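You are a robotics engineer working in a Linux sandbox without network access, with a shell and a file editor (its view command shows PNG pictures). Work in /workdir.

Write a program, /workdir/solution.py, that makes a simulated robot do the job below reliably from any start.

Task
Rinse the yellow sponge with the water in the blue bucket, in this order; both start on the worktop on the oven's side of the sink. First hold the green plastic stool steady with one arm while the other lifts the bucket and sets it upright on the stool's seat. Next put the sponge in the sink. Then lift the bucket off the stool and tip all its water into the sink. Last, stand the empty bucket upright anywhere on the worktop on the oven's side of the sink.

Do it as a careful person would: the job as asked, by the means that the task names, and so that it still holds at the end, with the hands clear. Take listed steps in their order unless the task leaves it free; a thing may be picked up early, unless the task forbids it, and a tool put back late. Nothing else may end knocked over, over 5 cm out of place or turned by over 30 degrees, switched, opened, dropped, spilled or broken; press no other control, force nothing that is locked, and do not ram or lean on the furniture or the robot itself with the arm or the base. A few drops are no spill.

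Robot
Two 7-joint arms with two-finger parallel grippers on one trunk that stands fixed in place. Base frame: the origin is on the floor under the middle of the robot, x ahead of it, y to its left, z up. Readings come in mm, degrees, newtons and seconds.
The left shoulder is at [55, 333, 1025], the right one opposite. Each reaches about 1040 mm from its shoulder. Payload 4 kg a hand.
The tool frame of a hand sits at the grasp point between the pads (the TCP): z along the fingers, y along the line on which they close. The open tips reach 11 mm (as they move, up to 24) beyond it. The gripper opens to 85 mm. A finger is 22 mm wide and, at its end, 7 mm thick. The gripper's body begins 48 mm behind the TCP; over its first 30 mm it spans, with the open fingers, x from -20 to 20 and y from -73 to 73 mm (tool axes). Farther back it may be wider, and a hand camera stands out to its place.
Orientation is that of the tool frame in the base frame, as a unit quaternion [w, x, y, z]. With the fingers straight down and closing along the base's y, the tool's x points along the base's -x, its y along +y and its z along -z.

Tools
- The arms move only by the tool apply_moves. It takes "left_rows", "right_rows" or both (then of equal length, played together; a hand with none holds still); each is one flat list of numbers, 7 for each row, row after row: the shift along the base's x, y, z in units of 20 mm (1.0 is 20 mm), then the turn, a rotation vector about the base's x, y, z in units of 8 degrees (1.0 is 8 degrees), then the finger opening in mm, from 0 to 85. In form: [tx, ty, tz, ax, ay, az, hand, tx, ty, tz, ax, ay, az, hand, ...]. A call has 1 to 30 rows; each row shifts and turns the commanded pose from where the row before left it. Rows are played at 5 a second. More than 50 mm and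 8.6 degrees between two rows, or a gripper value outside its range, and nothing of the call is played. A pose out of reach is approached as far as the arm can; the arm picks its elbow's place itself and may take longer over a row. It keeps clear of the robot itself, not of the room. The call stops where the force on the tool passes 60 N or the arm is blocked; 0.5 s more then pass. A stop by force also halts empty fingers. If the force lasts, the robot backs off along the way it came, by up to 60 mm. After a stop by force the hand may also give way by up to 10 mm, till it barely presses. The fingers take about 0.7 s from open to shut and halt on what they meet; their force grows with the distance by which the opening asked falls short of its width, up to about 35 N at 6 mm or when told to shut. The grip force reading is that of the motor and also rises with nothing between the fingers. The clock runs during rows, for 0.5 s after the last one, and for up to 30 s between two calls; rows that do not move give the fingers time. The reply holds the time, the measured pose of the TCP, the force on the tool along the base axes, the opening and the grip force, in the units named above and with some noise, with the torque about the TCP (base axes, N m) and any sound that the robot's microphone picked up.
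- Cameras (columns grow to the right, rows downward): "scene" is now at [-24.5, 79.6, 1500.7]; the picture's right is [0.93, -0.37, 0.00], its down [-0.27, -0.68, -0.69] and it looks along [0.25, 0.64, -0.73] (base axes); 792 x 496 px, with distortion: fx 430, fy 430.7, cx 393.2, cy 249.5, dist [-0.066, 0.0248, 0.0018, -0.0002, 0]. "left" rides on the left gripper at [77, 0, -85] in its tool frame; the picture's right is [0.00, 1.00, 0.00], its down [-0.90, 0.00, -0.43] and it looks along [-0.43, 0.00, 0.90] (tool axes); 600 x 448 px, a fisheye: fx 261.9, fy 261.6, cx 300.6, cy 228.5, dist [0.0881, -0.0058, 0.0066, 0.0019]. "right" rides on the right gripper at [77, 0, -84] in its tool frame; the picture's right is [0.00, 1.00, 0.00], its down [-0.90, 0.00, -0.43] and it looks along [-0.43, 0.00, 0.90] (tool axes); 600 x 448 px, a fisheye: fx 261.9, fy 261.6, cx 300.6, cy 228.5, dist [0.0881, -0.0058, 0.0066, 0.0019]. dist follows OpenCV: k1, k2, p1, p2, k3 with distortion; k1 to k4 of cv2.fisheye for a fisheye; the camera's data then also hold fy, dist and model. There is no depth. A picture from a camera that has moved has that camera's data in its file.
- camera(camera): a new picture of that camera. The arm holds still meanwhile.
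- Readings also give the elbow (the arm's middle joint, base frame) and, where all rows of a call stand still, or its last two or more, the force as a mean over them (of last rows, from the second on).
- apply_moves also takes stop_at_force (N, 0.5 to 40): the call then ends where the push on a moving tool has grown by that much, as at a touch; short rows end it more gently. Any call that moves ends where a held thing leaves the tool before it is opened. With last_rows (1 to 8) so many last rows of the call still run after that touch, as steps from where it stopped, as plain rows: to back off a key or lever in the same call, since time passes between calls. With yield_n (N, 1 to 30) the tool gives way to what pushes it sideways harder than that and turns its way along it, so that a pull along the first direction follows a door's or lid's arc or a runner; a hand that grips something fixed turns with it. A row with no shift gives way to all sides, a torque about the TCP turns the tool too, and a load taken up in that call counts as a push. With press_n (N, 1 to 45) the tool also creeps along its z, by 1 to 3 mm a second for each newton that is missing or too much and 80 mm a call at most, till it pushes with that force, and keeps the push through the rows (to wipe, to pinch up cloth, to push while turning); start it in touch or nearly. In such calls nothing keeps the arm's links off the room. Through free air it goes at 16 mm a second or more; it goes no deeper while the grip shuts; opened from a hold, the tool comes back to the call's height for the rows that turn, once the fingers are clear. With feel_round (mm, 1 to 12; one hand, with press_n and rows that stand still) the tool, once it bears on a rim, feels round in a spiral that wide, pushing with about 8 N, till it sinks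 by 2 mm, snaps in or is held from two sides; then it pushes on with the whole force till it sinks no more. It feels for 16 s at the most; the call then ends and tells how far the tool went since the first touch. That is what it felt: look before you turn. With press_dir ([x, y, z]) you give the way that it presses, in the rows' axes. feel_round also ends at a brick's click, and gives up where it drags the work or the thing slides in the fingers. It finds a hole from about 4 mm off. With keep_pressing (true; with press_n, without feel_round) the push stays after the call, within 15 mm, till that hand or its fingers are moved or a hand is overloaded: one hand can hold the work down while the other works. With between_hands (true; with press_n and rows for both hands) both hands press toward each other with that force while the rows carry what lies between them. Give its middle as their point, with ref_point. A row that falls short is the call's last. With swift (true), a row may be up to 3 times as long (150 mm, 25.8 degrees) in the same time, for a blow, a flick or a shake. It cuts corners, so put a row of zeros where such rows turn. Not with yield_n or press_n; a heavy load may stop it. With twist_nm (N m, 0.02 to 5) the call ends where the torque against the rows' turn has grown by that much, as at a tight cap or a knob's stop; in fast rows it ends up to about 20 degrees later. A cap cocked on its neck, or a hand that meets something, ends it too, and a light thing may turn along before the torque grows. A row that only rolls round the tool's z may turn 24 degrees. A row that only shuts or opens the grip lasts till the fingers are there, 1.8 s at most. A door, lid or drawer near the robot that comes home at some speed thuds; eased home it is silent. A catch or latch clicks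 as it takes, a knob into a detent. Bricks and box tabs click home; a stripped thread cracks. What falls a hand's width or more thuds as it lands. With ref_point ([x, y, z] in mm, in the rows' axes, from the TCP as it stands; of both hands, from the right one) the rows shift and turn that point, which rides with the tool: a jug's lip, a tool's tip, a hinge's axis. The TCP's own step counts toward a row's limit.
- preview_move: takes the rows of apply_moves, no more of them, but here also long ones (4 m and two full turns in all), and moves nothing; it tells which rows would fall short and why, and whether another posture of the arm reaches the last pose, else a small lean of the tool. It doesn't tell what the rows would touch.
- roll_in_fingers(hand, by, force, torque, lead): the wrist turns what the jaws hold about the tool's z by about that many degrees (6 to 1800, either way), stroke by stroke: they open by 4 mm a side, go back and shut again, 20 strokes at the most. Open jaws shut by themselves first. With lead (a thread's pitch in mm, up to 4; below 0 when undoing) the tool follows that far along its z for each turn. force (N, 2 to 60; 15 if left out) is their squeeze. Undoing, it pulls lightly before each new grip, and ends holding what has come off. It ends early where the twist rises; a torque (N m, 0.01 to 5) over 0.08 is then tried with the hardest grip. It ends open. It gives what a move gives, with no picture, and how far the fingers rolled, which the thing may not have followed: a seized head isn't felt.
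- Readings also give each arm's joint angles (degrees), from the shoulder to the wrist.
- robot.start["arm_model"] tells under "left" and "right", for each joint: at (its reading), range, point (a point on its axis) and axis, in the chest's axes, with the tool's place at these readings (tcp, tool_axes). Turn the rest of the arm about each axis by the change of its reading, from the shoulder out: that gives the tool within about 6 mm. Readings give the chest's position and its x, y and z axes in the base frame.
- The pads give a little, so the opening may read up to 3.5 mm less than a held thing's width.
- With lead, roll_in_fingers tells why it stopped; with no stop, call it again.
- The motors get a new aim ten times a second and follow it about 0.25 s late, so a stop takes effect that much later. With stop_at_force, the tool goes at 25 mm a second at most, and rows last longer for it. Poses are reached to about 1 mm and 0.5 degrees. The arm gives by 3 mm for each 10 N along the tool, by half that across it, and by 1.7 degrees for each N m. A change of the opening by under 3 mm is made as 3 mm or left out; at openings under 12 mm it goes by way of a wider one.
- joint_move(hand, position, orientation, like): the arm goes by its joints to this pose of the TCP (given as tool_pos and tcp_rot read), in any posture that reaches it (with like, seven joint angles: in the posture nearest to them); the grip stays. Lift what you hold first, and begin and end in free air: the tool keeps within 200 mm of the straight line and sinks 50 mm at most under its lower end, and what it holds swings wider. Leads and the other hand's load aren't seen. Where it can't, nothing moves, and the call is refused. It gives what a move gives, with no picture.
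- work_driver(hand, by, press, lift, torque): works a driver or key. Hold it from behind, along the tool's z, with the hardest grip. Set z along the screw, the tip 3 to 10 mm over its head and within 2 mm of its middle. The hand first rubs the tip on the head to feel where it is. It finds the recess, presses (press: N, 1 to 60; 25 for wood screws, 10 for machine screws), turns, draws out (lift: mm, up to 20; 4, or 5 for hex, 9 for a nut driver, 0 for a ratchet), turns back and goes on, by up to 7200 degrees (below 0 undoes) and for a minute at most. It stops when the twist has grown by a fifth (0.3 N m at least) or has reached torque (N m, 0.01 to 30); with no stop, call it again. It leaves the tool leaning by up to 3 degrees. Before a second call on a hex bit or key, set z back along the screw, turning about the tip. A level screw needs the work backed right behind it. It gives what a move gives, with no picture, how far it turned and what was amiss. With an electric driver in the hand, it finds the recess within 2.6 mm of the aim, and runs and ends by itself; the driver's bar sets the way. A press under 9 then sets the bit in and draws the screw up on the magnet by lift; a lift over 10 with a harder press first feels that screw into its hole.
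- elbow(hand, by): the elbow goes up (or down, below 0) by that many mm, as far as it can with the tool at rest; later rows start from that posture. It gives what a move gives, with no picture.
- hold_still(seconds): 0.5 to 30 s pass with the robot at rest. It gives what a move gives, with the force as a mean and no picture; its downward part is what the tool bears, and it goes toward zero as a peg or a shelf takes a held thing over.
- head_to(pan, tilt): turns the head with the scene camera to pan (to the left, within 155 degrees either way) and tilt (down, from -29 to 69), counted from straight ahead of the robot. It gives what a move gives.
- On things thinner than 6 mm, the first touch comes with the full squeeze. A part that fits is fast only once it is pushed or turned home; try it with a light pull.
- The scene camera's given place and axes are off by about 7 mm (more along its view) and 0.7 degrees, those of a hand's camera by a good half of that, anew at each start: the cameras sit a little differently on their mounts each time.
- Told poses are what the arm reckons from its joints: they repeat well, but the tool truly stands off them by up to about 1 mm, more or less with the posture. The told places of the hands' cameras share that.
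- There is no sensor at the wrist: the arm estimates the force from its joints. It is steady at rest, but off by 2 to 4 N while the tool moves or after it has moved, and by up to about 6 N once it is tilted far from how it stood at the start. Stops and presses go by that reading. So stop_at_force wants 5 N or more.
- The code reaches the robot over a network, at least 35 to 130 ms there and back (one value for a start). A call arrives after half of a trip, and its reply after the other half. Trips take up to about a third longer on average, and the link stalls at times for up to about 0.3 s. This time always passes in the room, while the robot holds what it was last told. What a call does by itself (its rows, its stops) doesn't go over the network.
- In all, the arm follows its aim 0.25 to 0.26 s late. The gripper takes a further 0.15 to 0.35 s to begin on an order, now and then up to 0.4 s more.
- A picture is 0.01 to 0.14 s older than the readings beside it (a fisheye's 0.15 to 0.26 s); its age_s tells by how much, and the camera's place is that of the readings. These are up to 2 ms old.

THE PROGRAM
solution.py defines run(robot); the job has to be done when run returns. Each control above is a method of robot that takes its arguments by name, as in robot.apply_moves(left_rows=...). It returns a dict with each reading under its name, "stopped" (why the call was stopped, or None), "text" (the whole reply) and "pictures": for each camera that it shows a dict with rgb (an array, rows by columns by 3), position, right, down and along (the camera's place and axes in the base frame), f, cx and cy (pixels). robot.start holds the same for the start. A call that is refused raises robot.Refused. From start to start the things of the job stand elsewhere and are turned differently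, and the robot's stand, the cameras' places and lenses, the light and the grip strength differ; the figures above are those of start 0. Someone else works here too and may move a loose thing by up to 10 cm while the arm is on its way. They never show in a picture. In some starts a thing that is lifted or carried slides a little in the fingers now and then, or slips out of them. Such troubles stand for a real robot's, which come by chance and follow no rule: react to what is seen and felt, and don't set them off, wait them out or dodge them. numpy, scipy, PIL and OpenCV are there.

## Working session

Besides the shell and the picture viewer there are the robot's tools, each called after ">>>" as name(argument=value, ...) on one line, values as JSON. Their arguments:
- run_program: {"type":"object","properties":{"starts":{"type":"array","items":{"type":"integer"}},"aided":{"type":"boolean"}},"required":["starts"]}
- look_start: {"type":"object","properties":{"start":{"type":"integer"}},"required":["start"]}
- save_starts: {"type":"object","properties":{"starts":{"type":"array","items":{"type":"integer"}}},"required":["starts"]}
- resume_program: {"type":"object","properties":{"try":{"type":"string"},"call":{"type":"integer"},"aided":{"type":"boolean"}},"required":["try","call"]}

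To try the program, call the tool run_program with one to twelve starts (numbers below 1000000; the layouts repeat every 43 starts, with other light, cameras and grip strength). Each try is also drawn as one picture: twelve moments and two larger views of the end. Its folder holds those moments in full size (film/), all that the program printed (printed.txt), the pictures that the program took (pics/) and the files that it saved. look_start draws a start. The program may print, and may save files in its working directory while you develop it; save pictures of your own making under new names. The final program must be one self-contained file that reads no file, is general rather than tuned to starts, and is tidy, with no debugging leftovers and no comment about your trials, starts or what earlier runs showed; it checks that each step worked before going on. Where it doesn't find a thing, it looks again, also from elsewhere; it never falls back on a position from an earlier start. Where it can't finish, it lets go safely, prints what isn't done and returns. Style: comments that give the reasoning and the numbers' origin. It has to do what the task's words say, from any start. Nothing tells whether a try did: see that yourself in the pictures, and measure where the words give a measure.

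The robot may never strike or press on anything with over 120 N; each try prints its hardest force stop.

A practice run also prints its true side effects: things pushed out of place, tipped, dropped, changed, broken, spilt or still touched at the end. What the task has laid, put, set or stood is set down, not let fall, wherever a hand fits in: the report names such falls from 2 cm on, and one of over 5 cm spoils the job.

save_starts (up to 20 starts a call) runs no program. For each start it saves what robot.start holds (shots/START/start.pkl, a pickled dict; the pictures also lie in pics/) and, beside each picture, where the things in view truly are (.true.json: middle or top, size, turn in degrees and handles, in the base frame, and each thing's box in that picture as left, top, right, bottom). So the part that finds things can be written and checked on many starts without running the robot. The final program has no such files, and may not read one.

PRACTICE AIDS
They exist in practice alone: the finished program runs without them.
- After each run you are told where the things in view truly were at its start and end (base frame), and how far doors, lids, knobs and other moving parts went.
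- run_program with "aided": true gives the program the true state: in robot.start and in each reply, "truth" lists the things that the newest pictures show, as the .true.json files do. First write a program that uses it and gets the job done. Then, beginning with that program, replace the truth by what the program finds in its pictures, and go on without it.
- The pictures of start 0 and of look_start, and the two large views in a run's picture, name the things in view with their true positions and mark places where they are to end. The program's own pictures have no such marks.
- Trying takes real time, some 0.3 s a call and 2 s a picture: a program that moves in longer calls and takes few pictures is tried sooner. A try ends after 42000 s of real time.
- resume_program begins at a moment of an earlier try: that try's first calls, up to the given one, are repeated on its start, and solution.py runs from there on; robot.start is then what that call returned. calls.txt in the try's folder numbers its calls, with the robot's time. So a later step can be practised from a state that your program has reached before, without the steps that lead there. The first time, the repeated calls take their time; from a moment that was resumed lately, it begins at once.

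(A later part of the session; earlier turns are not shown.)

```bash
cd /workdir && cat src/10_arms.py src/20_room.py
```

```text
from collections import namedtuple
from dataclasses import dataclass, replace
from itertools import islice

import numpy as np
import cv2
from scipy import ndimage
from scipy.optimize import least_squares, minimize
from scipy.spatial.transform import Rotation

# ----------------------------------------------------------------------------
# Small geometry helpers. Lengths are in mm and angles in radians; all of them
# work on stacks of vectors or matrices.
# ----------------------------------------------------------------------------
DEG = np.pi / 180
UP = np.array([0.0, 0.0, 1.0])


def turn(axis, angle):
    """Rotation matrices about the x (0), y (1) or z (2) axis."""
    i, j = (axis + 1) % 3, (axis + 2) % 3
    R = np.zeros(np.shape(angle) + (3, 3))
    R[..., axis, axis] = 1
    R[..., i, i] = R[..., j, j] = np.cos(angle)
    R[..., j, i] = np.sin(angle)
    R[..., i, j] = -R[..., j, i]
    return R


def rot_y(angle):
    return turn(1, angle)


def rot_z(angle):
    return turn(2, angle)


def inverse(R):
    return np.swapaxes(R, -1, -2)


def apply(R, v):
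    return (R @ np.asarray(v, float)[..., None])[..., 0]


def length(v):
    return np.sqrt(np.einsum("...i,...i", v, v))


def unit(v):
    v = np.asarray(v, float)
    return v / np.maximum(length(v), 1e-9)[..., None]


def wrap(angle, period=2 * np.pi):
    return (angle + period / 2) % period - period / 2


def vec(x, y, z):
    return np.stack(np.broadcast_arrays(x, y, z), -1).astype(float)


def ring(radius, z, count):
    a = np.arange(count) * 2 * np.pi / count
    return vec(radius * np.cos(a), radius * np.sin(a), z)


def lattice(*axes):
    return np.stack(np.meshgrid(*axes), -1).reshape(-1, len(axes))


def axes_from(z, x):
    """The frame with this z axis whose x axis lies nearest to the given one."""
    z = unit(z)
    x = unit(x - z * np.sum(x * z, -1, keepdims=True))
    return np.stack([x, np.cross(z, x), z], -1)


# ----------------------------------------------------------------------------
# The arms. Link lengths, offsets and ranges are those of
# robot.start["arm_model"], turned back to the zero posture.
# ----------------------------------------------------------------------------
UPPER_ARM, FOREARM, HAND = 420.8, 314.4, 309.5
Q_LOW = np.array([-175, -126, -175, 2, -175, -117, -175]) * DEG
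Q_HIGH = np.array([175, 126, 175, 145, 175, 117, 175]) * DEG
HALF_TURN = np.diag([-1.0, -1.0, 1.0])

# Spheres that cover the links, as seen in the cameras: (distance along the
# link, radius) for the arm and (x, y, z, radius) in the tool frame for the hand.
UPPER_SPHERES = np.array([[90, 60], [150, 52], [210, 48], [270, 52], [335, 60], [421, 70]], float)
FORE_SPHERES = np.array([[75, 58], [130, 48], [180, 42], [225, 42], [265, 48], [314, 55]], float)
HAND_SPHERES = np.array([
    [0, 0, -262, 48], [0, 0, -220, 41], [0, 0, -180, 41], [0, 0, -140, 44], [0, 0, -100, 42],
    [55, 26, -158, 26], [55, -26, -158, 26], [78, 0, -95, 25], [48, 0, -105, 22], [-45, 0, -100, 22],
], float)
HAND_PART, FINGER_PART = slice(12, 22), slice(22, 30)       # in the list of Arm.spheres


def finger_spheres(opening):
    """Pads, links and knuckles; the tips advance by 13 mm as the jaws shut."""
    half, ahead = opening / 2, 13 * (1 - (opening / 85) ** 2)
    one = np.array([[0, half + 5, ahead + 1, 11], [0, half + 7, ahead - 18, 13],
                    [0, 0.85 * half + 19, ahead - 42, 20], [0, 0.45 * half + 33, -70, 24]])
    return np.concatenate([one, one * [1, -1, 1, 1]])


class Arm:
    """Kinematics of one arm; the two are mirror images of each other."""

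    def __init__(self, name):
        self.name = name
        self.side = s = 1 if name == "left" else -1
        self.shoulder = np.array([60.0, 330.0 * s, 1024.8])
        self.signs = np.array([-s, 1, s, 1, s, 1, s])

    def links(self, q):
        """Upper-arm, forearm and tool axes, then elbow, wrist and TCP."""
        a = q * self.signs
        upper = rot_z(a[..., 0]) @ rot_y(a[..., 1])
        twisted = upper @ rot_z(a[..., 2])
        fore = twisted @ rot_y(a[..., 3])
        tool = fore @ rot_z(a[..., 4]) @ rot_y(a[..., 5]) @ rot_z(a[..., 6] + np.pi)
        elbow = self.shoulder + 11.8 * self.side * upper[..., 1] + UPPER_ARM * upper[..., 2]
        wrist = elbow - 12.8 * self.side * twisted[..., 1] + FOREARM * fore[..., 2]
        return upper, fore, tool, elbow, wrist, wrist + HAND * tool[..., 2]

    def pose(self, q):
        links = self.links(q)
        return links[5], links[2]

    def _wrist_angles(self, fore, R, flip):
        M = inverse(fore) @ R @ HALF_TURN
        return (np.arctan2(flip * M[..., 1, 2], flip * M[..., 0, 2]),
                flip * np.arccos(np.clip(M[..., 2, 2], -1, 1)),
                np.arctan2(flip * M[..., 2, 1], -flip * M[..., 2, 0]))

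    def with_tool_axes(self, q, R):
        """The same shoulder and elbow, with the wrist bent to give the tool these axes."""
        out = q.copy()
        angles = self._wrist_angles(self.links(q)[1], R, np.where(q[..., 5] < 0, -1, 1))
        out[..., 4:] = np.stack(angles, -1) * self.signs[4:]
        return out

    def solve(self, p, R, swivel, shoulder_flip, wrist_flip):
        """Joints for a tool pose; out of reach, the arm stretches towards it.

        swivel turns the elbow about the shoulder-wrist line (0 is elbow up).
        The 12 mm link offsets are worked in by iteration.
        """
        wrist, offset = p - HAND * R[..., 2], 0.0
        for _ in range(4):
            span = wrist - self.shoulder - offset
            dist = length(span)
            n = span / dist[..., None]
            top = unit(UP - n * n[..., 2:])
            out = top * np.cos(swivel)[..., None] + np.cross(n, top) * np.sin(swivel)[..., None]
            c = np.clip((UPPER_ARM ** 2 + dist ** 2 - FOREARM ** 2) / (2 * UPPER_ARM * dist), -1, 1)
            u = n * c[..., None] + out * np.sqrt(1 - c * c)[..., None]
            a1 = np.arctan2(shoulder_flip * u[..., 1], shoulder_flip * u[..., 0])
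            a2 = shoulder_flip * np.arccos(np.clip(u[..., 2], -1, 1))
            upper = rot_z(a1) @ rot_y(a2)
            f = apply(inverse(upper), unit(span - UPPER_ARM * u))
            a3, a4 = np.arctan2(f[..., 1], f[..., 0]), np.arccos(np.clip(f[..., 2], -1, 1))
            twisted = upper @ rot_z(a3)
            offset = self.side * (11.8 * upper[..., 1] - 12.8 * twisted[..., 1])
        q = np.stack([a1, a2, a3, a4, *self._wrist_angles(twisted @ rot_y(a4), R, wrist_flip)], -1)
        return q * self.signs

    def swivel(self, q):
        upper, fore = self.links(q)[:2]
        n = unit(UPPER_ARM * upper[..., 2] + FOREARM * fore[..., 2])
        top = unit(UP - n * n[..., 2:])
        return np.arctan2(np.sum(upper[..., 2] * np.cross(n, top), -1), np.sum(upper[..., 2] * top, -1))

    def like(self, q, p, R):
        """Joints for this tool pose in the same kind of posture as q."""
        return self.solve(p, R, self.swivel(q), np.where(q[..., 1] < 0, -1, 1), np.where(q[..., 5] < 0, -1, 1))

    def spheres(self, q, opening):
        """Centres and radii: 6 on the upper arm, 6 on the forearm, 10 on the hand, 8 on the fingers."""
        upper, fore, tool, elbow, _, tcp = self.links(q)
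        hand = np.concatenate([HAND_SPHERES, finger_spheres(opening)])
        centres = np.concatenate([
            self.shoulder + 6 * self.side * upper[..., None, :, 1] + UPPER_SPHERES[:, :1] * upper[..., None, :, 2],
            elbow[..., None, :] + FORE_SPHERES[:, :1] * fore[..., None, :, 2]
            - 12.8 * self.side * fore[..., None, :, 1],
            tcp[..., None, :] + hand[:, :3] @ inverse(tool)], -2)
        return centres, np.concatenate([UPPER_SPHERES[:, 1], FORE_SPHERES[:, 1], hand[:, 3]])


def joint_room(q):
    return np.minimum(q - Q_LOW, Q_HIGH - q).min(-1)


ARMS = {name: Arm(name) for name in ("left", "right")}


def other_arm(arm):
    return ARMS["left" if arm.name == "right" else "right"]


# ----------------------------------------------------------------------------
# Shapes of the things, measured in rectified camera pictures. Where they stand
# is found anew in every run.
# ----------------------------------------------------------------------------
WORKTOP_Z, SINK_FLOOR_Z, SEAT_Z = 910.0, 740.0, 450.0
SINK_HALF = np.array([222.0, 176.0])            # the bowl's opening
BUCKET_HEIGHT, RIM_RADIUS, BASE_RADIUS = 265.0, 138.0, 100.0
SEAT_HALF = 143.0
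SPONGE_SIZES = [(95, 65, 32), (95, 32, 65), (65, 32, 95)]       # lying flat, on its side, on end


def leg_half_width(z):
    """Half the stool's width over its splayed legs, at height z."""
    return 178 - 0.092 * z


def with_radius(points, radius):
    return np.c_[points, np.full(len(points), float(radius))]


# The bucket as spheres, from the middle of its base. The top ring takes in the bail.
BUCKET_TOP = np.concatenate([with_radius(ring(127, 245, 24), 25), with_radius(ring(72, 195, 10), 60)])
BUCKET_SPHERES = np.concatenate([BUCKET_TOP, [[0, 0, 130, 118]], with_radius(ring(62, 55, 9), 48),
                                 with_radius(ring(88, 12, 16), 15)])


class Place:
    """A position and a heading on the floor plan."""

    def __init__(self, x, y, yaw=0.0):
        self.origin, self.yaw = np.array([x, y, 0.0]), float(yaw)
        self.axes = rot_z(self.yaw)

    def to_base(self, points):
        return np.asarray(points, float) @ self.axes.T + self.origin

    def to_local(self, points):
        return (points - self.origin) @ self.axes

    def gap(self, other):
        return float(length(self.origin - other.origin))


def boxes(*rows):
    """Rows of (low corner, high corner, rounding radius)."""
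    return np.array([[*low, *high, radius] for low, high, radius in rows], float)


ROBOT_BOXES = boxes(
    ((-80, -457, 690), (160, 457, 740), 0),         # mounting plate
    ((0, 0, 0), (0, 0, 640), 90),                   # column
    ((-200, -200, 0), (200, 200, 140), 0),          # its foot
    ((-55, 0, 740), (-55, 0, 1420), 28),            # mast
    ((-45, 0, 1520), (-45, 0, 1540), 100))          # head, at any pan

# The kitchen's frame: origin under the middle of the sink, x to the right along
# the worktop, y towards the wall.
COUNTER_BOXES = boxes(
    ((-963, -299, 0), (-222, 400, 913), 0), ((222, -299, 0), (1240, 400, 913), 0),      # round the sink
    ((-222, -299, 0), (222, -176, 913), 0), ((-222, 176, 0), (222, 400, 913), 0),
    ((-222, -176, 0), (222, 176, 740), 0), ((-963, -317, 875), (1240, -280, 913), 0),   # its floor, front edge
    ((-800, -332, 330), (-560, -280, 835), 0), ((-60, -332, 540), (60, -280, 740), 0),  # handles
    ((650, -332, 650), (1240, -280, 850), 0))
KITCHEN_BOXES = boxes(
    ((-2500, 298, 0), (2500, 900, 2500), 0), ((1240, -2500, 0), (2000, 900, 2500), 0),  # walls
    ((-2500, -2500, -100), (2500, 900, 0), 0), ((850, -900, 0), (1240, -300, 450), 0),  # floor, bin
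    ((-2500, -2500, 0), (2500, -1560, 2500), 0),    # table, chairs and rack across the room
    ((-2000, -520, 0), (-1010, 400, 1310), 0),      # oven with its handles
    ((270, 80, 1350), (1300, 400, 1650), 0), ((340, 130, 1190), (430, 400, 1350), 0),   # shelf, bracket
    ((440, -260, 910), (1240, 400, 980), 0), ((440, 30, 910), (1240, 400, 1180), 0),    # things right of the sink
    ((-10, 225, 910), (65, 245, 1050), 22))         # tap body and lever
_arc = np.linspace(0, np.pi, 13)
TAP_SPHERES = with_radius(np.concatenate([
    vec(0, 235, np.arange(1060, 1160, 25)), vec(0, 140 + 95 * np.cos(_arc), 1160 + 95 * np.sin(_arc)),
    [[0, 45, 1142]]]), 18)
STOOL_BOXES = boxes(((-128, -128, 350), (128, 128, 432), 18), ((-145, -145, 200), (145, 145, 330), 15),
                    ((-165, -165, 0), (165, 165, 190), 15))
ANY_STOOL = boxes(((-2000, -2000, 0), (2000, 2000, SEAT_Z), 0))
ANY_BUCKET = boxes(((-800, -370, WORKTOP_Z), (-230, 290, WORKTOP_Z + BUCKET_HEIGHT), 0))
ORIGIN = Place(0, 0)


class Solid:
    """An obstacle: rounded boxes and spheres in the frame of a Place."""

    def __init__(self, place, box_rows=(), spheres=None):
        self.place, self.boxes, self.spheres = place, np.float32(box_rows), spheres

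    def distance(self, points):
        p = self.place.to_local(points).reshape(-1, 3).astype(np.float32)
        best = np.full(len(p), 1e4, np.float32)
        x, y, z = np.ascontiguousarray(p.T)
        for x0, y0, z0, x1, y1, z1, radius in self.boxes:
            d2 = (x - x.clip(x0, x1)) ** 2 + (y - y.clip(y0, y1)) ** 2 + (z - z.clip(z0, z1)) ** 2
            np.minimum(best, np.sqrt(d2) - radius, out=best)
        if self.spheres is not None:
            c, r = np.float32(self.spheres[:, :3]), np.float32(self.spheres[:, 3:])
            d2 = (c * c).sum(1)[:, None] - 2 * c @ p.T + (p * p).sum(1)
            np.minimum(best, (np.sqrt(np.abs(d2)) - r).min(0), out=best)
        return best.reshape(points.shape[:-1])


def arm_base(arm):
    x, y, z = arm.shoulder
    return Solid(ORIGIN, boxes(((x, y, 740), (x, y, z - 40), 50), ((x, y, z), (x, y, z), 66)))


def arm_solid(arm, q, opening):
    if q is None:
        return arm_base(arm)
    centres, radii = arm.spheres(q, opening)
    return Solid(ORIGIN, arm_base(arm).boxes, np.c_[centres, radii])


def standing_bucket(place, z):
    rows = [with_radius(ring(126, z + 240, 30), 28), with_radius(ring(70, z + 205, 10), 62),
            with_radius(ring(60, z + 150, 12), 68), with_radius(ring(55, z + 55, 10), 55)]
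    return Solid(place, spheres=np.concatenate(rows))


@dataclass
class Scene:
    """What is known of the room, and how the arms stand. A thing not yet found is None."""
    q: dict
    opening: dict
    kitchen: Place = None
    stool: Place = None
    sponge: Place = None        # its heading runs along its length
    bucket: Place = None        # its heading points at the resting bail
    stool_z: float = 0.0
    sponge_z: float = WORKTOP_Z
    bucket_z: float = WORKTOP_Z
    sponge_size: tuple = SPONGE_SIZES[0]
    bare_from: float = -610.0       # the kitchen's x up to which the bowl and the scale may stand
    reserved: np.ndarray = None     # spheres round space that is to be kept free

    def height(self, name):
        """Of what the thing stands on."""
        return getattr(self, name + "_z")

    def put(self, name, place, z):
        setattr(self, name, place)
        setattr(self, name + "_z", z)

    def with_arm(self, arm, q, opening=85):
        """A copy in which the arm stands otherwise, or with q None is out of the way."""
        return replace(self, q={**self.q, arm.name: q}, opening={**self.opening, arm.name: opening})

    def without_arms(self):
        return replace(self, q=dict.fromkeys(ARMS))

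    def robot_spheres(self):
        """Both arms with their stands and the plate, to blank them out of pictures."""
        rows = [with_radius(vec(*lattice((-30, 40, 110), np.arange(-410, 411, 41)).T, 715), 58)]
        for name, arm in ARMS.items():
            rows.append(np.column_stack(arm.spheres(self.q[name], self.opening[name])))
            rows.append(with_radius(arm.shoulder - np.arange(0, 280, 40)[:, None] * UP, 60))
        return np.concatenate(rows)

    def solids(self, arm):
        """Everything that this arm could hit, by name."""
        other = other_arm(arm)
        bowl_and_scale = boxes(((-963, -10, 910), (self.bare_from, 400, 1025), 0),
                               ((-963, -303, 910), (self.bare_from - 15, 400, 930), 0))
        solids = {"robot": Solid(ORIGIN, ROBOT_BOXES), "counter": Solid(self.kitchen, COUNTER_BOXES),
                  "kitchen": Solid(self.kitchen, np.r_[KITCHEN_BOXES, bowl_and_scale], TAP_SPHERES),
                  "arm": arm_solid(other, self.q[other.name], self.opening[other.name])}
        # Till a thing is found, all the space where it might stand counts as taken.
        solids["stool"] = Solid(self.stool, STOOL_BOXES) if self.stool else Solid(ORIGIN, ANY_STOOL)
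        solids["bucket"] = (standing_bucket(self.bucket, self.bucket_z) if self.bucket
                            else Solid(self.kitchen, ANY_BUCKET))
        if self.reserved is not None:
            solids["reserved"] = Solid(ORIGIN, spheres=self.reserved)
        return solids


class Mover:
    """One arm, with what it holds, among obstacles: tells how much room a posture has.

    load: spheres in the tool frame. without: solids left out. near: solids that the fingers
    may touch, each with the mm by which the rest of the hand may come closer than to others.
    level: the direction in the tool frame that has to keep pointing up.
    """
    MM_PER_RADIAN = 5 / DEG             # a joint 6 degrees from its end counts like 30 mm of room
    LEVEL_SLACK = 15 * DEG              # which leaves the load 8 degrees of sway at 35 mm of room

    def __init__(self, scene, arm, opening, load=None, without=(), near=None, level=None):
        self.arm, self.opening, self.load, self.near, self.level = arm, opening, load, near or {}, level
        self.solids = {name: solid for name, solid in scene.solids(arm).items() if name not in without}
        self.base = arm_base(arm)

    def rooms(self, q):
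        """On a last axis: the room of the arm, of its load, and to the limits of the joints and the sway."""
        flat = q.reshape(-1, 7)
        parts = [self._rooms(flat[i:i + 400]) for i in range(0, len(flat), 400)]
        return np.concatenate(parts or [[]]).reshape(q.shape[:-1] + (3,))

    def room(self, q):
        return self.rooms(q).min(-1)

    def spheres(self, q):
        centres, radii = self.arm.spheres(q, self.opening)
        if self.load is None:
            return centres, radii
        # Heights are known much better than places, so a load may pass 15 mm lower.
        p, R = self.arm.pose(q)
        load = p[..., None, :] + self.load[:, :3] @ inverse(R) + 15 * UP
        return np.concatenate([centres, load], -2), np.r_[radii, self.load[:, 3]]

    def swept(self, path):
        """Spheres round the space that the arm and its load take at these postures."""
        centres, radii = self.spheres(np.array(path))
        return np.c_[centres.reshape(-1, 3), np.tile(radii, len(path))]

    def _rooms(self, q):
        centres, radii = self.spheres(q)
        gaps = np.full(centres.shape[:2], 1e4)
        gaps[:, 6:] = self.base.distance(centres[:, 6:])
        for name, solid in self.solids.items():
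            distances = solid.distance(centres)
            if name in self.near:
                distances[:, HAND_PART] += self.near[name]
                distances[:, FINGER_PART] = 1e4
            np.minimum(gaps, distances, out=gaps)
        # The hand against its own upper arm, and the load against the forearm too.
        for own, first in ((slice(0, 5), HAND_PART.start + 1), (slice(5, 11), FINGER_PART.stop)):
            distances = length(centres[:, own, None] - centres[:, None, first:]) - radii[own, None]
            gaps[:, first:] = np.minimum(gaps[:, first:], distances.min(1))
        arm_gaps, load_gaps = np.split(gaps - radii, [FINGER_PART.stop], 1)
        play = joint_room(q)
        if self.level is not None:
            sway = np.arccos(np.clip(self.arm.pose(q)[1][:, 2] @ self.level, -1, 1))
            play = np.minimum(play, self.LEVEL_SLACK - sway)
        return np.c_[arm_gaps.min(1), load_gaps.min(1, initial=1e4), play * self.MM_PER_RADIAN]

    def levelled(self, q):
        """The postures with the wrist bent so that the load hangs as it should."""
        if self.level is None:
            return q
        R = self.arm.pose(q)[1]
        up = apply(R, self.level)
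        back = unit(np.cross(up, UP)) * np.arccos(np.clip(up[..., 2:], -1, 1))
        return self.arm.with_tool_axes(q, Rotation.from_rotvec(back).as_matrix() @ R)
```

```bash
cd /workdir && cat src/30_search.py src/50_body.py src/65_eyes.py
```

```text
# ----------------------------------------------------------------------------
# Searching: strokes (short runs of tool poses) and routes (ways between them).
# ----------------------------------------------------------------------------
PLENTY = 40.0       # mm of room that covers the errors of sight (15) and of the spheres (10) well
RANDOM = np.random.default_rng(0)
LEVERS = np.array([800, 800, 500, 550, 300, 350, 200.0])    # mm that the hand sweeps for a radian of each joint

Stroke = namedtuple("Stroke", "score room q p R")


def between(x, low, high):
    return low + (high - low) * x


def either(x):
    return np.where(x < 0.5, -1.0, 1.0)


def sweep(a, b):
    """About how far the arm moves between two postures, in mm."""
    return length((a - b) * LEVERS)


def find_strokes(shape, dims, movers, wrist_flip=None, samples=1500, rounds=3, plenty=PLENTY):
    """The best unlike strokes of a family, best first, by a shrinking random search.

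    shape maps rows of dims numbers in 0..1 to (positions, axes, cost), with a pose for each
    mover. Four more numbers choose the posture. The score is the room, up to plenty, less the cost.
    """
    arm = movers[0].arm

    def evaluate(x, floor):
        p, R, cost = shape(x[:, :dims])
        swivel = between(x[:, -4:-3], -2.2, 2.2) + between(x[:, -3:-2], -0.3, 0.3) * np.linspace(0, 1, len(movers))
        flip = either(x[:, -1:]) if wrist_flip is None else wrist_flip
        q = arm.solve(p, R, swivel, either(x[:, -2:-1]), flip)
        # Reach to spare leaves room for corrections; a jump between poses betrays a singularity.
        spare = UPPER_ARM + FOREARM - length(p - HAND * R[..., 2] - arm.shoulder).max(1)
        jump = np.abs(np.diff(q, axis=1)).max((1, 2), initial=0)
        room = np.minimum(joint_room(q).min(1), 50 * DEG - jump) * Mover.MM_PER_RADIAN
        room = np.minimum(np.minimum(room, 3 * spare), plenty)
        cost = cost + 2 * np.abs(swivel[:, 0]) + 3 * np.abs(swivel[:, -1] - swivel[:, 0])
        alive = np.argsort(cost - room)[:len(x) // 3]
        for k, mover in enumerate(movers):
            alive = alive[(room - cost)[alive] > floor]
            room[alive] = np.minimum(room[alive], mover.room(q[alive, k]))
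        return [a[alive] for a in (x, room - cost, room, q, p, R)]

    pool = evaluate(RANDOM.random((samples, dims + 4)), -150)
    for k in range(rounds + 1):
        best = unlike(pool[3][:, 0], pool[1], 12)
        pool = [a[best] for a in pool]
        if k == rounds or not best or pool[1][0] < -120 * 0.6 ** k:
            break
        parents = pool[0][RANDOM.integers(len(best), size=samples // 4)]
        x = np.clip(parents + RANDOM.normal(size=parents.shape) * max(0.05 * 0.6 ** k, 0.004), 0, 1)
        pool = [np.concatenate(pair) for pair in zip(pool, evaluate(x, pool[1][-1] - 1))]
    return [Stroke(*row) for row in zip(*pool[1:]) if row[1] > 0]


def unlike(postures, scores, count):
    """Indices of the best postures that lie well apart."""
    left, chosen = np.argsort(-scores), []
    while len(left) and len(chosen) < count:
        chosen.append(left[0])
        left = left[sweep(postures[left], postures[left[0]]) > 300]
    return chosen


class Router:
    """Ways in joint space between two postures: two random trees, then short cuts."""
    STEP, GRAIN = 260.0, 22.0       # mm of sweep: a tree's edge, and the spacing of the checks

    def __init__(self, mover, start, goal, need):
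        self.mover, self.ends, self.need = mover, np.array([start, goal]), need
        self.end_rooms = mover.rooms(self.ends)

    def passes(self, q):
        """Close to a cramped end, less room will do."""
        eased = self.end_rooms - 3 + 0.04 * np.maximum(sweep(q[..., None, :], self.ends) - 60, 0)[..., None]
        return (self.mover.rooms(q) >= np.minimum(self.need, eased.min(-2))).all(-1)

    def clear(self, a, b):
        steps = int(np.max(sweep(a, b)) / self.GRAIN) + 2
        return self.passes(np.linspace(a, b, steps)[1:]).all(0)

    def find(self, rounds):
        if self.clear(*self.ends):
            return list(self.ends)
        trees = [(end[None], np.array([-1])) for end in self.ends]
        for k in range(2 * rounds):
            (nodes, parents), others = trees[k % 2], trees[1 - k % 2][0]
            aims = np.concatenate([others[-4:], self._samples(nodes, 20)])
            nearest = sweep(aims[:, None], nodes).argmin(1)
            a = nodes[nearest]
            part = np.minimum(1, self.STEP * RANDOM.uniform(0.3, 1, len(a)) / np.maximum(sweep(a, aims), 1))
            b = self.mover.levelled(a + (aims - a) * part[:, None])
            good = np.flatnonzero((sweep(a, b) < 1.5 * self.STEP) & self.passes(b))
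            if len(good):
                good = good[self.clear(a[good], b[good])]
            if not len(good):
                continue
            trees[k % 2] = np.concatenate([nodes, b[good]]), np.r_[parents, nearest[good]]
            gaps = sweep(b[good, None], others)
            mine, theirs = np.unravel_index(gaps.argmin(), gaps.shape)
            bridge = self._bridge(b[good[mine]], others[theirs])
            if bridge is not None:
                path = self._branch(trees[k % 2], len(nodes) + mine)[::-1] + bridge
                path += self._branch(trees[1 - k % 2], theirs)
                return self._shortened(path[::-1] if k % 2 else path)
        return None

    def _samples(self, nodes, count):
        """A third each: anywhere, about the straight way, and about the tree."""
        n = count // 3
        anywhere = RANDOM.uniform(Q_LOW, Q_HIGH, (n, 7))
        along = between(RANDOM.random((n, 1)), *self.ends) + RANDOM.normal(0, 0.6, (n, 7))
        about = nodes[RANDOM.integers(len(nodes), size=n)] + RANDOM.normal(0, 0.3, (n, 7))
        return np.concatenate([anywhere, along, about])

    def _bridge(self, a, b):
        """The postures between a and b on a straight, levelled way, or None if it is blocked."""
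        way = np.linspace(a, b, int(sweep(a, b) / self.STEP) + 2)
        if len(way) > 2:
            way[1:-1] = self.mover.levelled(way[1:-1])
        if sweep(way[1:], way[:-1]).max() < 2 * self.STEP and self.passes(way).all() \
                and self.clear(way[:-1], way[1:]).all():
            return list(way[1:-1])
        return None

    @staticmethod
    def _branch(tree, index):
        path = []
        while index >= 0:
            path.append(tree[0][index])
            index = tree[1][index]
        return path

    def _shortened(self, path):
        for _ in range(40):
            i, j = np.sort(RANDOM.choice(len(path), 2, replace=False))
            bridge = self._bridge(path[i], path[j]) if j > i + 1 else None
            if bridge is not None:
                path = path[:i + 1] + bridge + path[j:]
        kept = [0]
        while kept[-1] < len(path) - 1:
            i = kept[-1]
            kept.append(next(j for j in range(len(path) - 1, i, -1) if j == i + 1 or self.clear(path[i], path[j])))
        return [path[i] for i in kept]


# The rooms (see Mover.rooms) that a route should leave, from ample to scant. A load needs more than
# the arm, as it may hang 10 degrees otherwise than reckoned.
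NEEDS = [(35, 70, 35), (28, 45, 28), (18, 25, 18), (8, 12, 8)]


def find_route(mover, start, goal, needs=NEEDS[:3], known=None, rounds=50):
    """Postures from start to goal with as much of the needed room as can be had, or None.

    known: the postures of a route found earlier from close by.
    """
    if known is not None:
        path = np.array([start, *known[1:]])
        if Router(mover, start, goal, NEEDS[2]).clear(path[:-1], path[1:]).all():
            return list(path)
    for need in needs:
        path = Router(mover, start, goal, need).find(rounds)
        if path:
            return path
    return None


# ----------------------------------------------------------------------------
# Moving the robot.
# ----------------------------------------------------------------------------
class Hitch(Exception):
    """A step did not work."""


class Body:
    """The robot's controls in terms of poses and postures; keeps the scene's arms up to date."""

    def __init__(self, robot):
        self.robot, self.readings = robot, {}
        self.scene = Scene({}, {name: 85 for name in ARMS})
        self._note(robot.start)

    def _note(self, reply):
        self.readings.update(reply)
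        for name in ARMS:
            self.scene.q[name] = np.array(self.readings[name + "_joint angles"]) * DEG
        return reply

    def call(self, control, **arguments):
        return self._note(getattr(self.robot, control)(**arguments))

    def pose(self, arm):
        w, x, y, z = self.readings[arm.name + "_tcp_rot"]
        return np.array(self.readings[arm.name + "_tool_pos"]), Rotation.from_quat([x, y, z, w]).as_matrix()

    def width(self, arm):
        return self.readings[arm.name + "_width"]

    def weight(self, arm, seconds=0.6):
        """What the hand bears, in N; below zero if it presses down."""
        return -self.call("hold_still", seconds=seconds)[arm.name + "_ft_force"][2]

    def rows(self, arm, rows, **options):
        flat = [float(value) for row in rows for value in (*row, self.scene.opening[arm.name])]
        return self.call("apply_moves", **{arm.name + "_rows": flat}, **options)

    def grip(self, arm, opening):
        """Open or shut the jaws; gives the width at which they come to rest."""
        if opening != self.scene.opening[arm.name]:
            self.scene.opening[arm.name] = opening
            self.rows(arm, np.zeros((3, 6)))
        return self.width(arm)

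    # --- Straight moves ---
    def glide(self, arm, positions, axes, pace=1.0, guard=None):
        """Straight lines through tool poses, at pace times 75 mm or 15 degrees a second.

        Tells whether the way was free; a push that grows by guard newtons ends it.
        """
        p, R = self.pose(arm)
        rows, options = [], {"stop_at_force": guard} if guard else {}
        for next_p, next_R in zip(positions, axes):
            step = np.r_[(next_p - p) / 20, Rotation.from_matrix(next_R @ R.T).as_rotvec() / (8 * DEG)]
            count = int(max(length(step[:3]) / 0.75, length(step[3:]) / 0.375) / pace) + 1
            rows += [step / count] * count
            p, R = next_p, next_R
        return not any(self.rows(arm, rows[k:k + 30], **options)["stopped"] for k in range(0, len(rows), 30))

    def is_at(self, arm, p, R):
        """Within what the arm gives under the bucket or in a firm touch."""
        now_p, now_R = self.pose(arm)
        return length(now_p - p) < 15 and Rotation.from_matrix(now_R @ R.T).magnitude() < 6 * DEG

    def reach(self, arm, stroke, stage, shift=0.0, **options):
        """Glide to a stage of a stroke; tells whether the way was free.

        The robot picks the elbow's place itself and may run into a joint's end. Then the arm
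        goes the rest of the way by its joints, in the planned posture.
        """
        p, R = stroke.p[stage] + shift, stroke.R[stage]
        for _ in range(2):
            if not self.glide(arm, [p], [R], **options):
                return False
            if self.is_at(arm, p, R):
                return True
        q = arm.like(stroke.q[stage], p, R)
        if sweep(q, self.scene.q[arm.name]) < 900:
            self.move_joints(arm, q)
        if not self.is_at(arm, p, R):
            raise Hitch(f"the {arm.name} arm fell short")
        return True

    # --- Moves by the joints ---
    def _swing(self, arm, q):
        """Tells whether the way was free."""
        p, R = arm.pose(q)
        try:
            return not self.call("joint_move", hand=arm.name, position=p.tolist(), like=(q / DEG).tolist(),
                                 orientation=np.roll(Rotation.from_matrix(R).as_quat(), 1).tolist())["stopped"]
        except self.robot.Refused:      # its own planner found no way, so the tool is led along this one
            return self.glide(arm, *arm.pose(np.linspace(self.scene.q[arm.name], q, 8)[1:]))

    def move_joints(self, arm, q):
        """Go straight to a posture; tells whether the robot settled close to it. If stopped, it backs off."""
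        start = self.scene.q[arm.name]
        if sweep(start, q) > 5 and not self._swing(arm, q):
            stop = self.scene.q[arm.name]
            self._swing(arm, between(min(1, 150 / max(sweep(start, stop), 1)), stop, start))
            raise Hitch(f"the {arm.name} arm was stopped on its way")
        elbows = arm.links(np.array([self.scene.q[arm.name], q]))[3]
        return length(elbows[0] - elbows[1]) < 30 and sweep(self.scene.q[arm.name], q) < 400

    def _legs(self, arm, start, goal):
        """Cut a way where joint_move would leave it: that allows 200 mm of bulge and 50 of sag."""
        way = arm.pose(np.linspace(start, goal, 15))[0]
        bulge = length(way - np.linspace(way[0], way[-1], 15)).max()
        if bulge < 140 and way[:, 2].min() > min(way[0, 2], way[-1, 2]) - 30:
            return [goal]
        middle = (start + goal) / 2
        return self._legs(arm, start, middle) + self._legs(arm, middle, goal)

    def travel(self, mover, goal, known=None):
        """Find a route to the posture and take it; tells whether it arrived.

        Where the robot settles on another elbow than asked, the rest of the way is checked anew.
        """
        arm = mover.arm
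        for _ in range(5):
            path = find_route(mover, self.scene.q[arm.name], goal, NEEDS, known)
            if path is None:
                break
            stops = [q for a, b in zip(path, path[1:]) for q in self._legs(arm, a, b)]
            while stops and self.move_joints(arm, stops[0]):
                del stops[0]
            if self.is_at(arm, *arm.pose(goal)) and sweep(self.scene.q[arm.name], goal) < 600:
                return True
            known = stops if len(stops) > 1 else None
        return False

    def travel_empty(self, arm, goal):
        return self.travel(Mover(self.scene, arm, self.scene.opening[arm.name]), goal)

    def make_way(self, arm, reserved=None):
        """Take an empty arm well clear of everything, and of the reserved spheres."""
        scene = replace(self.scene, reserved=reserved)
        if Mover(scene, arm, scene.opening[arm.name]).room(scene.q[arm.name]) < PLENTY + 5:
            any(self.travel_empty(arm, q) for q in resting_postures(scene, arm))

    def face(self, point):
        """Turn the head to a point; its camera sits about 1500 mm up, on the mast."""
        x, y, z = point - np.array([-50, 0, 1500])
        pan, tilt = np.arctan2(y, x) / DEG, np.arctan2(-z, np.hypot(x, y)) / DEG
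        self.call("head_to", pan=float(np.clip(pan, -150, 150)), tilt=float(np.clip(tilt, -25, 68)))


# --- Keeping track of the things -------------------------------------------------
class Eyes:
    """Takes pictures and writes what they show into the scene."""

    def __init__(self, body):
        self.body, self.scene = body, body.scene
        pictures = body.robot.start["pictures"]
        self.casts = {camera: colour_cast(picture["rgb"]) for camera, picture in pictures.items()}
        self.shapes = {name: kind.shapes[0] for name, kind in KINDS.items()}
        self.views = [self._view(camera, picture) for camera, picture in pictures.items()]

    def _view(self, camera, picture):
        return View(picture, self.casts[camera], self.scene.robot_spheres())

    def take(self, camera):
        self.body.call("hold_still", seconds=0.5)       # a picture is up to 0.26 s older than its place
        return self._view(camera, self.body.call("camera", camera=camera)["pictures"][camera])

    def survey(self):
        """Find the kitchen, turning the head further round if need be, and what else those pictures show."""
        pan = self.body.readings["head pan, tilt"][0]
        for further in (50, -50, 100, -100, None):
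            kitchen, contrast, sink_contrast = find_kitchen(self.views)
            if contrast > 0.27 and sink_contrast > 0.15:        # the true place gives 0.3 and 0.2 or more
                break
            if further is None:
                raise Hitch("the sink was not found")
            self.body.call("head_to", pan=float(np.clip(pan + further, -150, 150)), tilt=42)
            self.views.append(self.take("scene"))
        self.scene.kitchen = kitchen
        for name in ("bucket", "stool"):
            self.sight(name, self.views) or self.scan(name)

    def sharpen_kitchen(self, view):
        """The hands' cameras are nearer and better placed than the head's, so they have the last word."""
        self.views.append(view)
        kitchen, _, sink_contrast = refine_kitchen([v for v in self.views if v.on_hand], self.scene.kitchen)
        if sink_contrast > 0.2 and kitchen.gap(self.scene.kitchen) < 40:
            self.scene.kitchen = kitchen

    def grounds(self, name):
        """Where a thing can stand, as (height, test for places, points to look at); its last known ground first."""
        kitchen, stool = self.scene.kitchen, self.scene.stool
        if name == "stool":
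            return [(0.0, lambda points: (length(points[:, :2]) < 1200) & (kitchen.to_local(points)[:, 1] < -300),
                     kitchen.to_base([[-300, -560, 0], [150, -560, 0], [-750, -650, 0]]))]
        grounds = [(WORKTOP_Z, within(kitchen, (-900, -350), (-230, 320)), kitchen.to_base([[-480, 30, 0]]))]
        if name == "sponge":
            grounds.append((SINK_FLOOR_Z, within(kitchen, -SINK_HALF, SINK_HALF), [kitchen.origin]))
        elif stool:
            grounds.append((SEAT_Z, within(stool, -2 * SEAT_HALF, 2 * SEAT_HALF), [stool.origin]))
        return sorted(grounds, key=lambda ground: ground[0] != self.scene.height(name))

    def targets(self, name):
        """Points at the height of the thing's top: where it was last seen, then where else it may be."""
        top, known = self.shapes[name].height, getattr(self.scene, name)
        others = [point + (z + top) * UP for z, _, points in self.grounds(name) for point in points]
        return ([known.origin + (self.scene.height(name) + top) * UP] if known else []) + others

    def sight(self, name, views):
        """Note a thing's place from the nearest view that surely shows it; tells whether there was one."""
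        kind, known = KINDS[name], getattr(self.scene, name)
        for z, allowed, _ in self.grounds(name):
            fits = [fit for view in views if (fit := sure_fit(view, kind, z, allowed, known))]
            if fits:
                fit = min(fits, key=lambda fit: length(fit.view.position - fit.place.origin - z * UP))
                self.scene.put(name, like_turned(fit.place, known, kind.period), z)
                self.shapes[name] = fit.shape
                self.scene.sponge_size = self.shapes["sponge"].box
                return True
        return False

    def scan(self, name):
        """Look for a thing with the head."""
        for target in self.targets(name):
            self.body.face(target)
            if self.sight(name, [self.take("scene")]):
                return True
        return False

    def look_closely(self, name, target, arms, earlier=(), reserved=None):
        """A picture of the target from above by one of these arms, from another side than the earlier ones."""
        for arm in arms:
            for q in viewpoints(replace(self.scene, reserved=reserved), arm, name, target)[:6]:
                p, R = arm.pose(q)
                if all(length(p + R @ CAMERA_PLACE - view.position) > 120 for view in earlier) \
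                        and self.body.travel_empty(arm, q):
                    return self.take(arm.name)
        return None

    def measure(self, name):
        """Find a thing and measure its place from close by; of the bucket, also the way its bail lies."""
        views, misses, evidence = [], 0, np.zeros(len(HEADINGS))
        if getattr(self.scene, name) is None:
            self.scan(name)
        while misses < 4 and len(views) < 7:
            targets = self.targets(name)
            target = targets[max(misses - 1, 0) % len(targets)]
            view = self.look_closely(name, target, nearest_arms(target), views)
            views += [view] if view else []
            if not (view and self.sight(name, [view])):
                misses += 1
                self.scan(name)
                continue
            found = self.targets(name)[0]
            if length(found - target) > 130:        # it lay at the picture's edge, where the errors are larger
                continue
            if self.scene.height(name) == WORKTOP_Z:
                self.sharpen_kitchen(view)
                # Where it stands, and 40 mm round it, nothing else does.
                edge = self.scene.kitchen.to_local(found)[0] - min(self.shapes[name].size, BASE_RADIUS) - 40
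                self.scene.bare_from = min(self.scene.bare_from, edge)
            if name != "bucket":
                return
            evidence += spout_evidence(view, found - BUCKET_HEIGHT * UP)
            heading, lead = likeliest_heading(evidence)
            self.scene.bucket = Place(*found[:2], heading)
            if lead > 2.5 or len(views) >= 3:       # a spout in plain view leads by 3 to 6
                return
        raise Hitch(f"the {name} was not found")

    def recheck(self, name, view):
        """The thing's place in a view taken just before the hand takes hold, or None.

        That close only a part of it shows, which is enough to tell whether it has moved.
        """
        kind, known = KINDS[name], getattr(self.scene, name)
        z, allowed, _ = self.grounds(name)[0]
        fit = find_standing(view, kind, self.shapes[name], z, allowed, known)
        if fit is None or fit.seen < 0.4 * kind.sure_edge or fit.stray > 0.3:
            return None
        return like_turned(fit.place, known, kind.period)

    def sponge_share(self, arm):
        """How much of the hand's picture the sponge fills."""
        return np.mean(KINDS["sponge"].colour(self.take(arm.name)) > 0)


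def like_turned(place, known, period):
    """Of the headings in which a thing looks the same, take that nearest to the known one."""
    if known is None:
        return place
    return Place(*place.origin[:2], known.yaw + (wrap(place.yaw - known.yaw, period) if period else 0))
```

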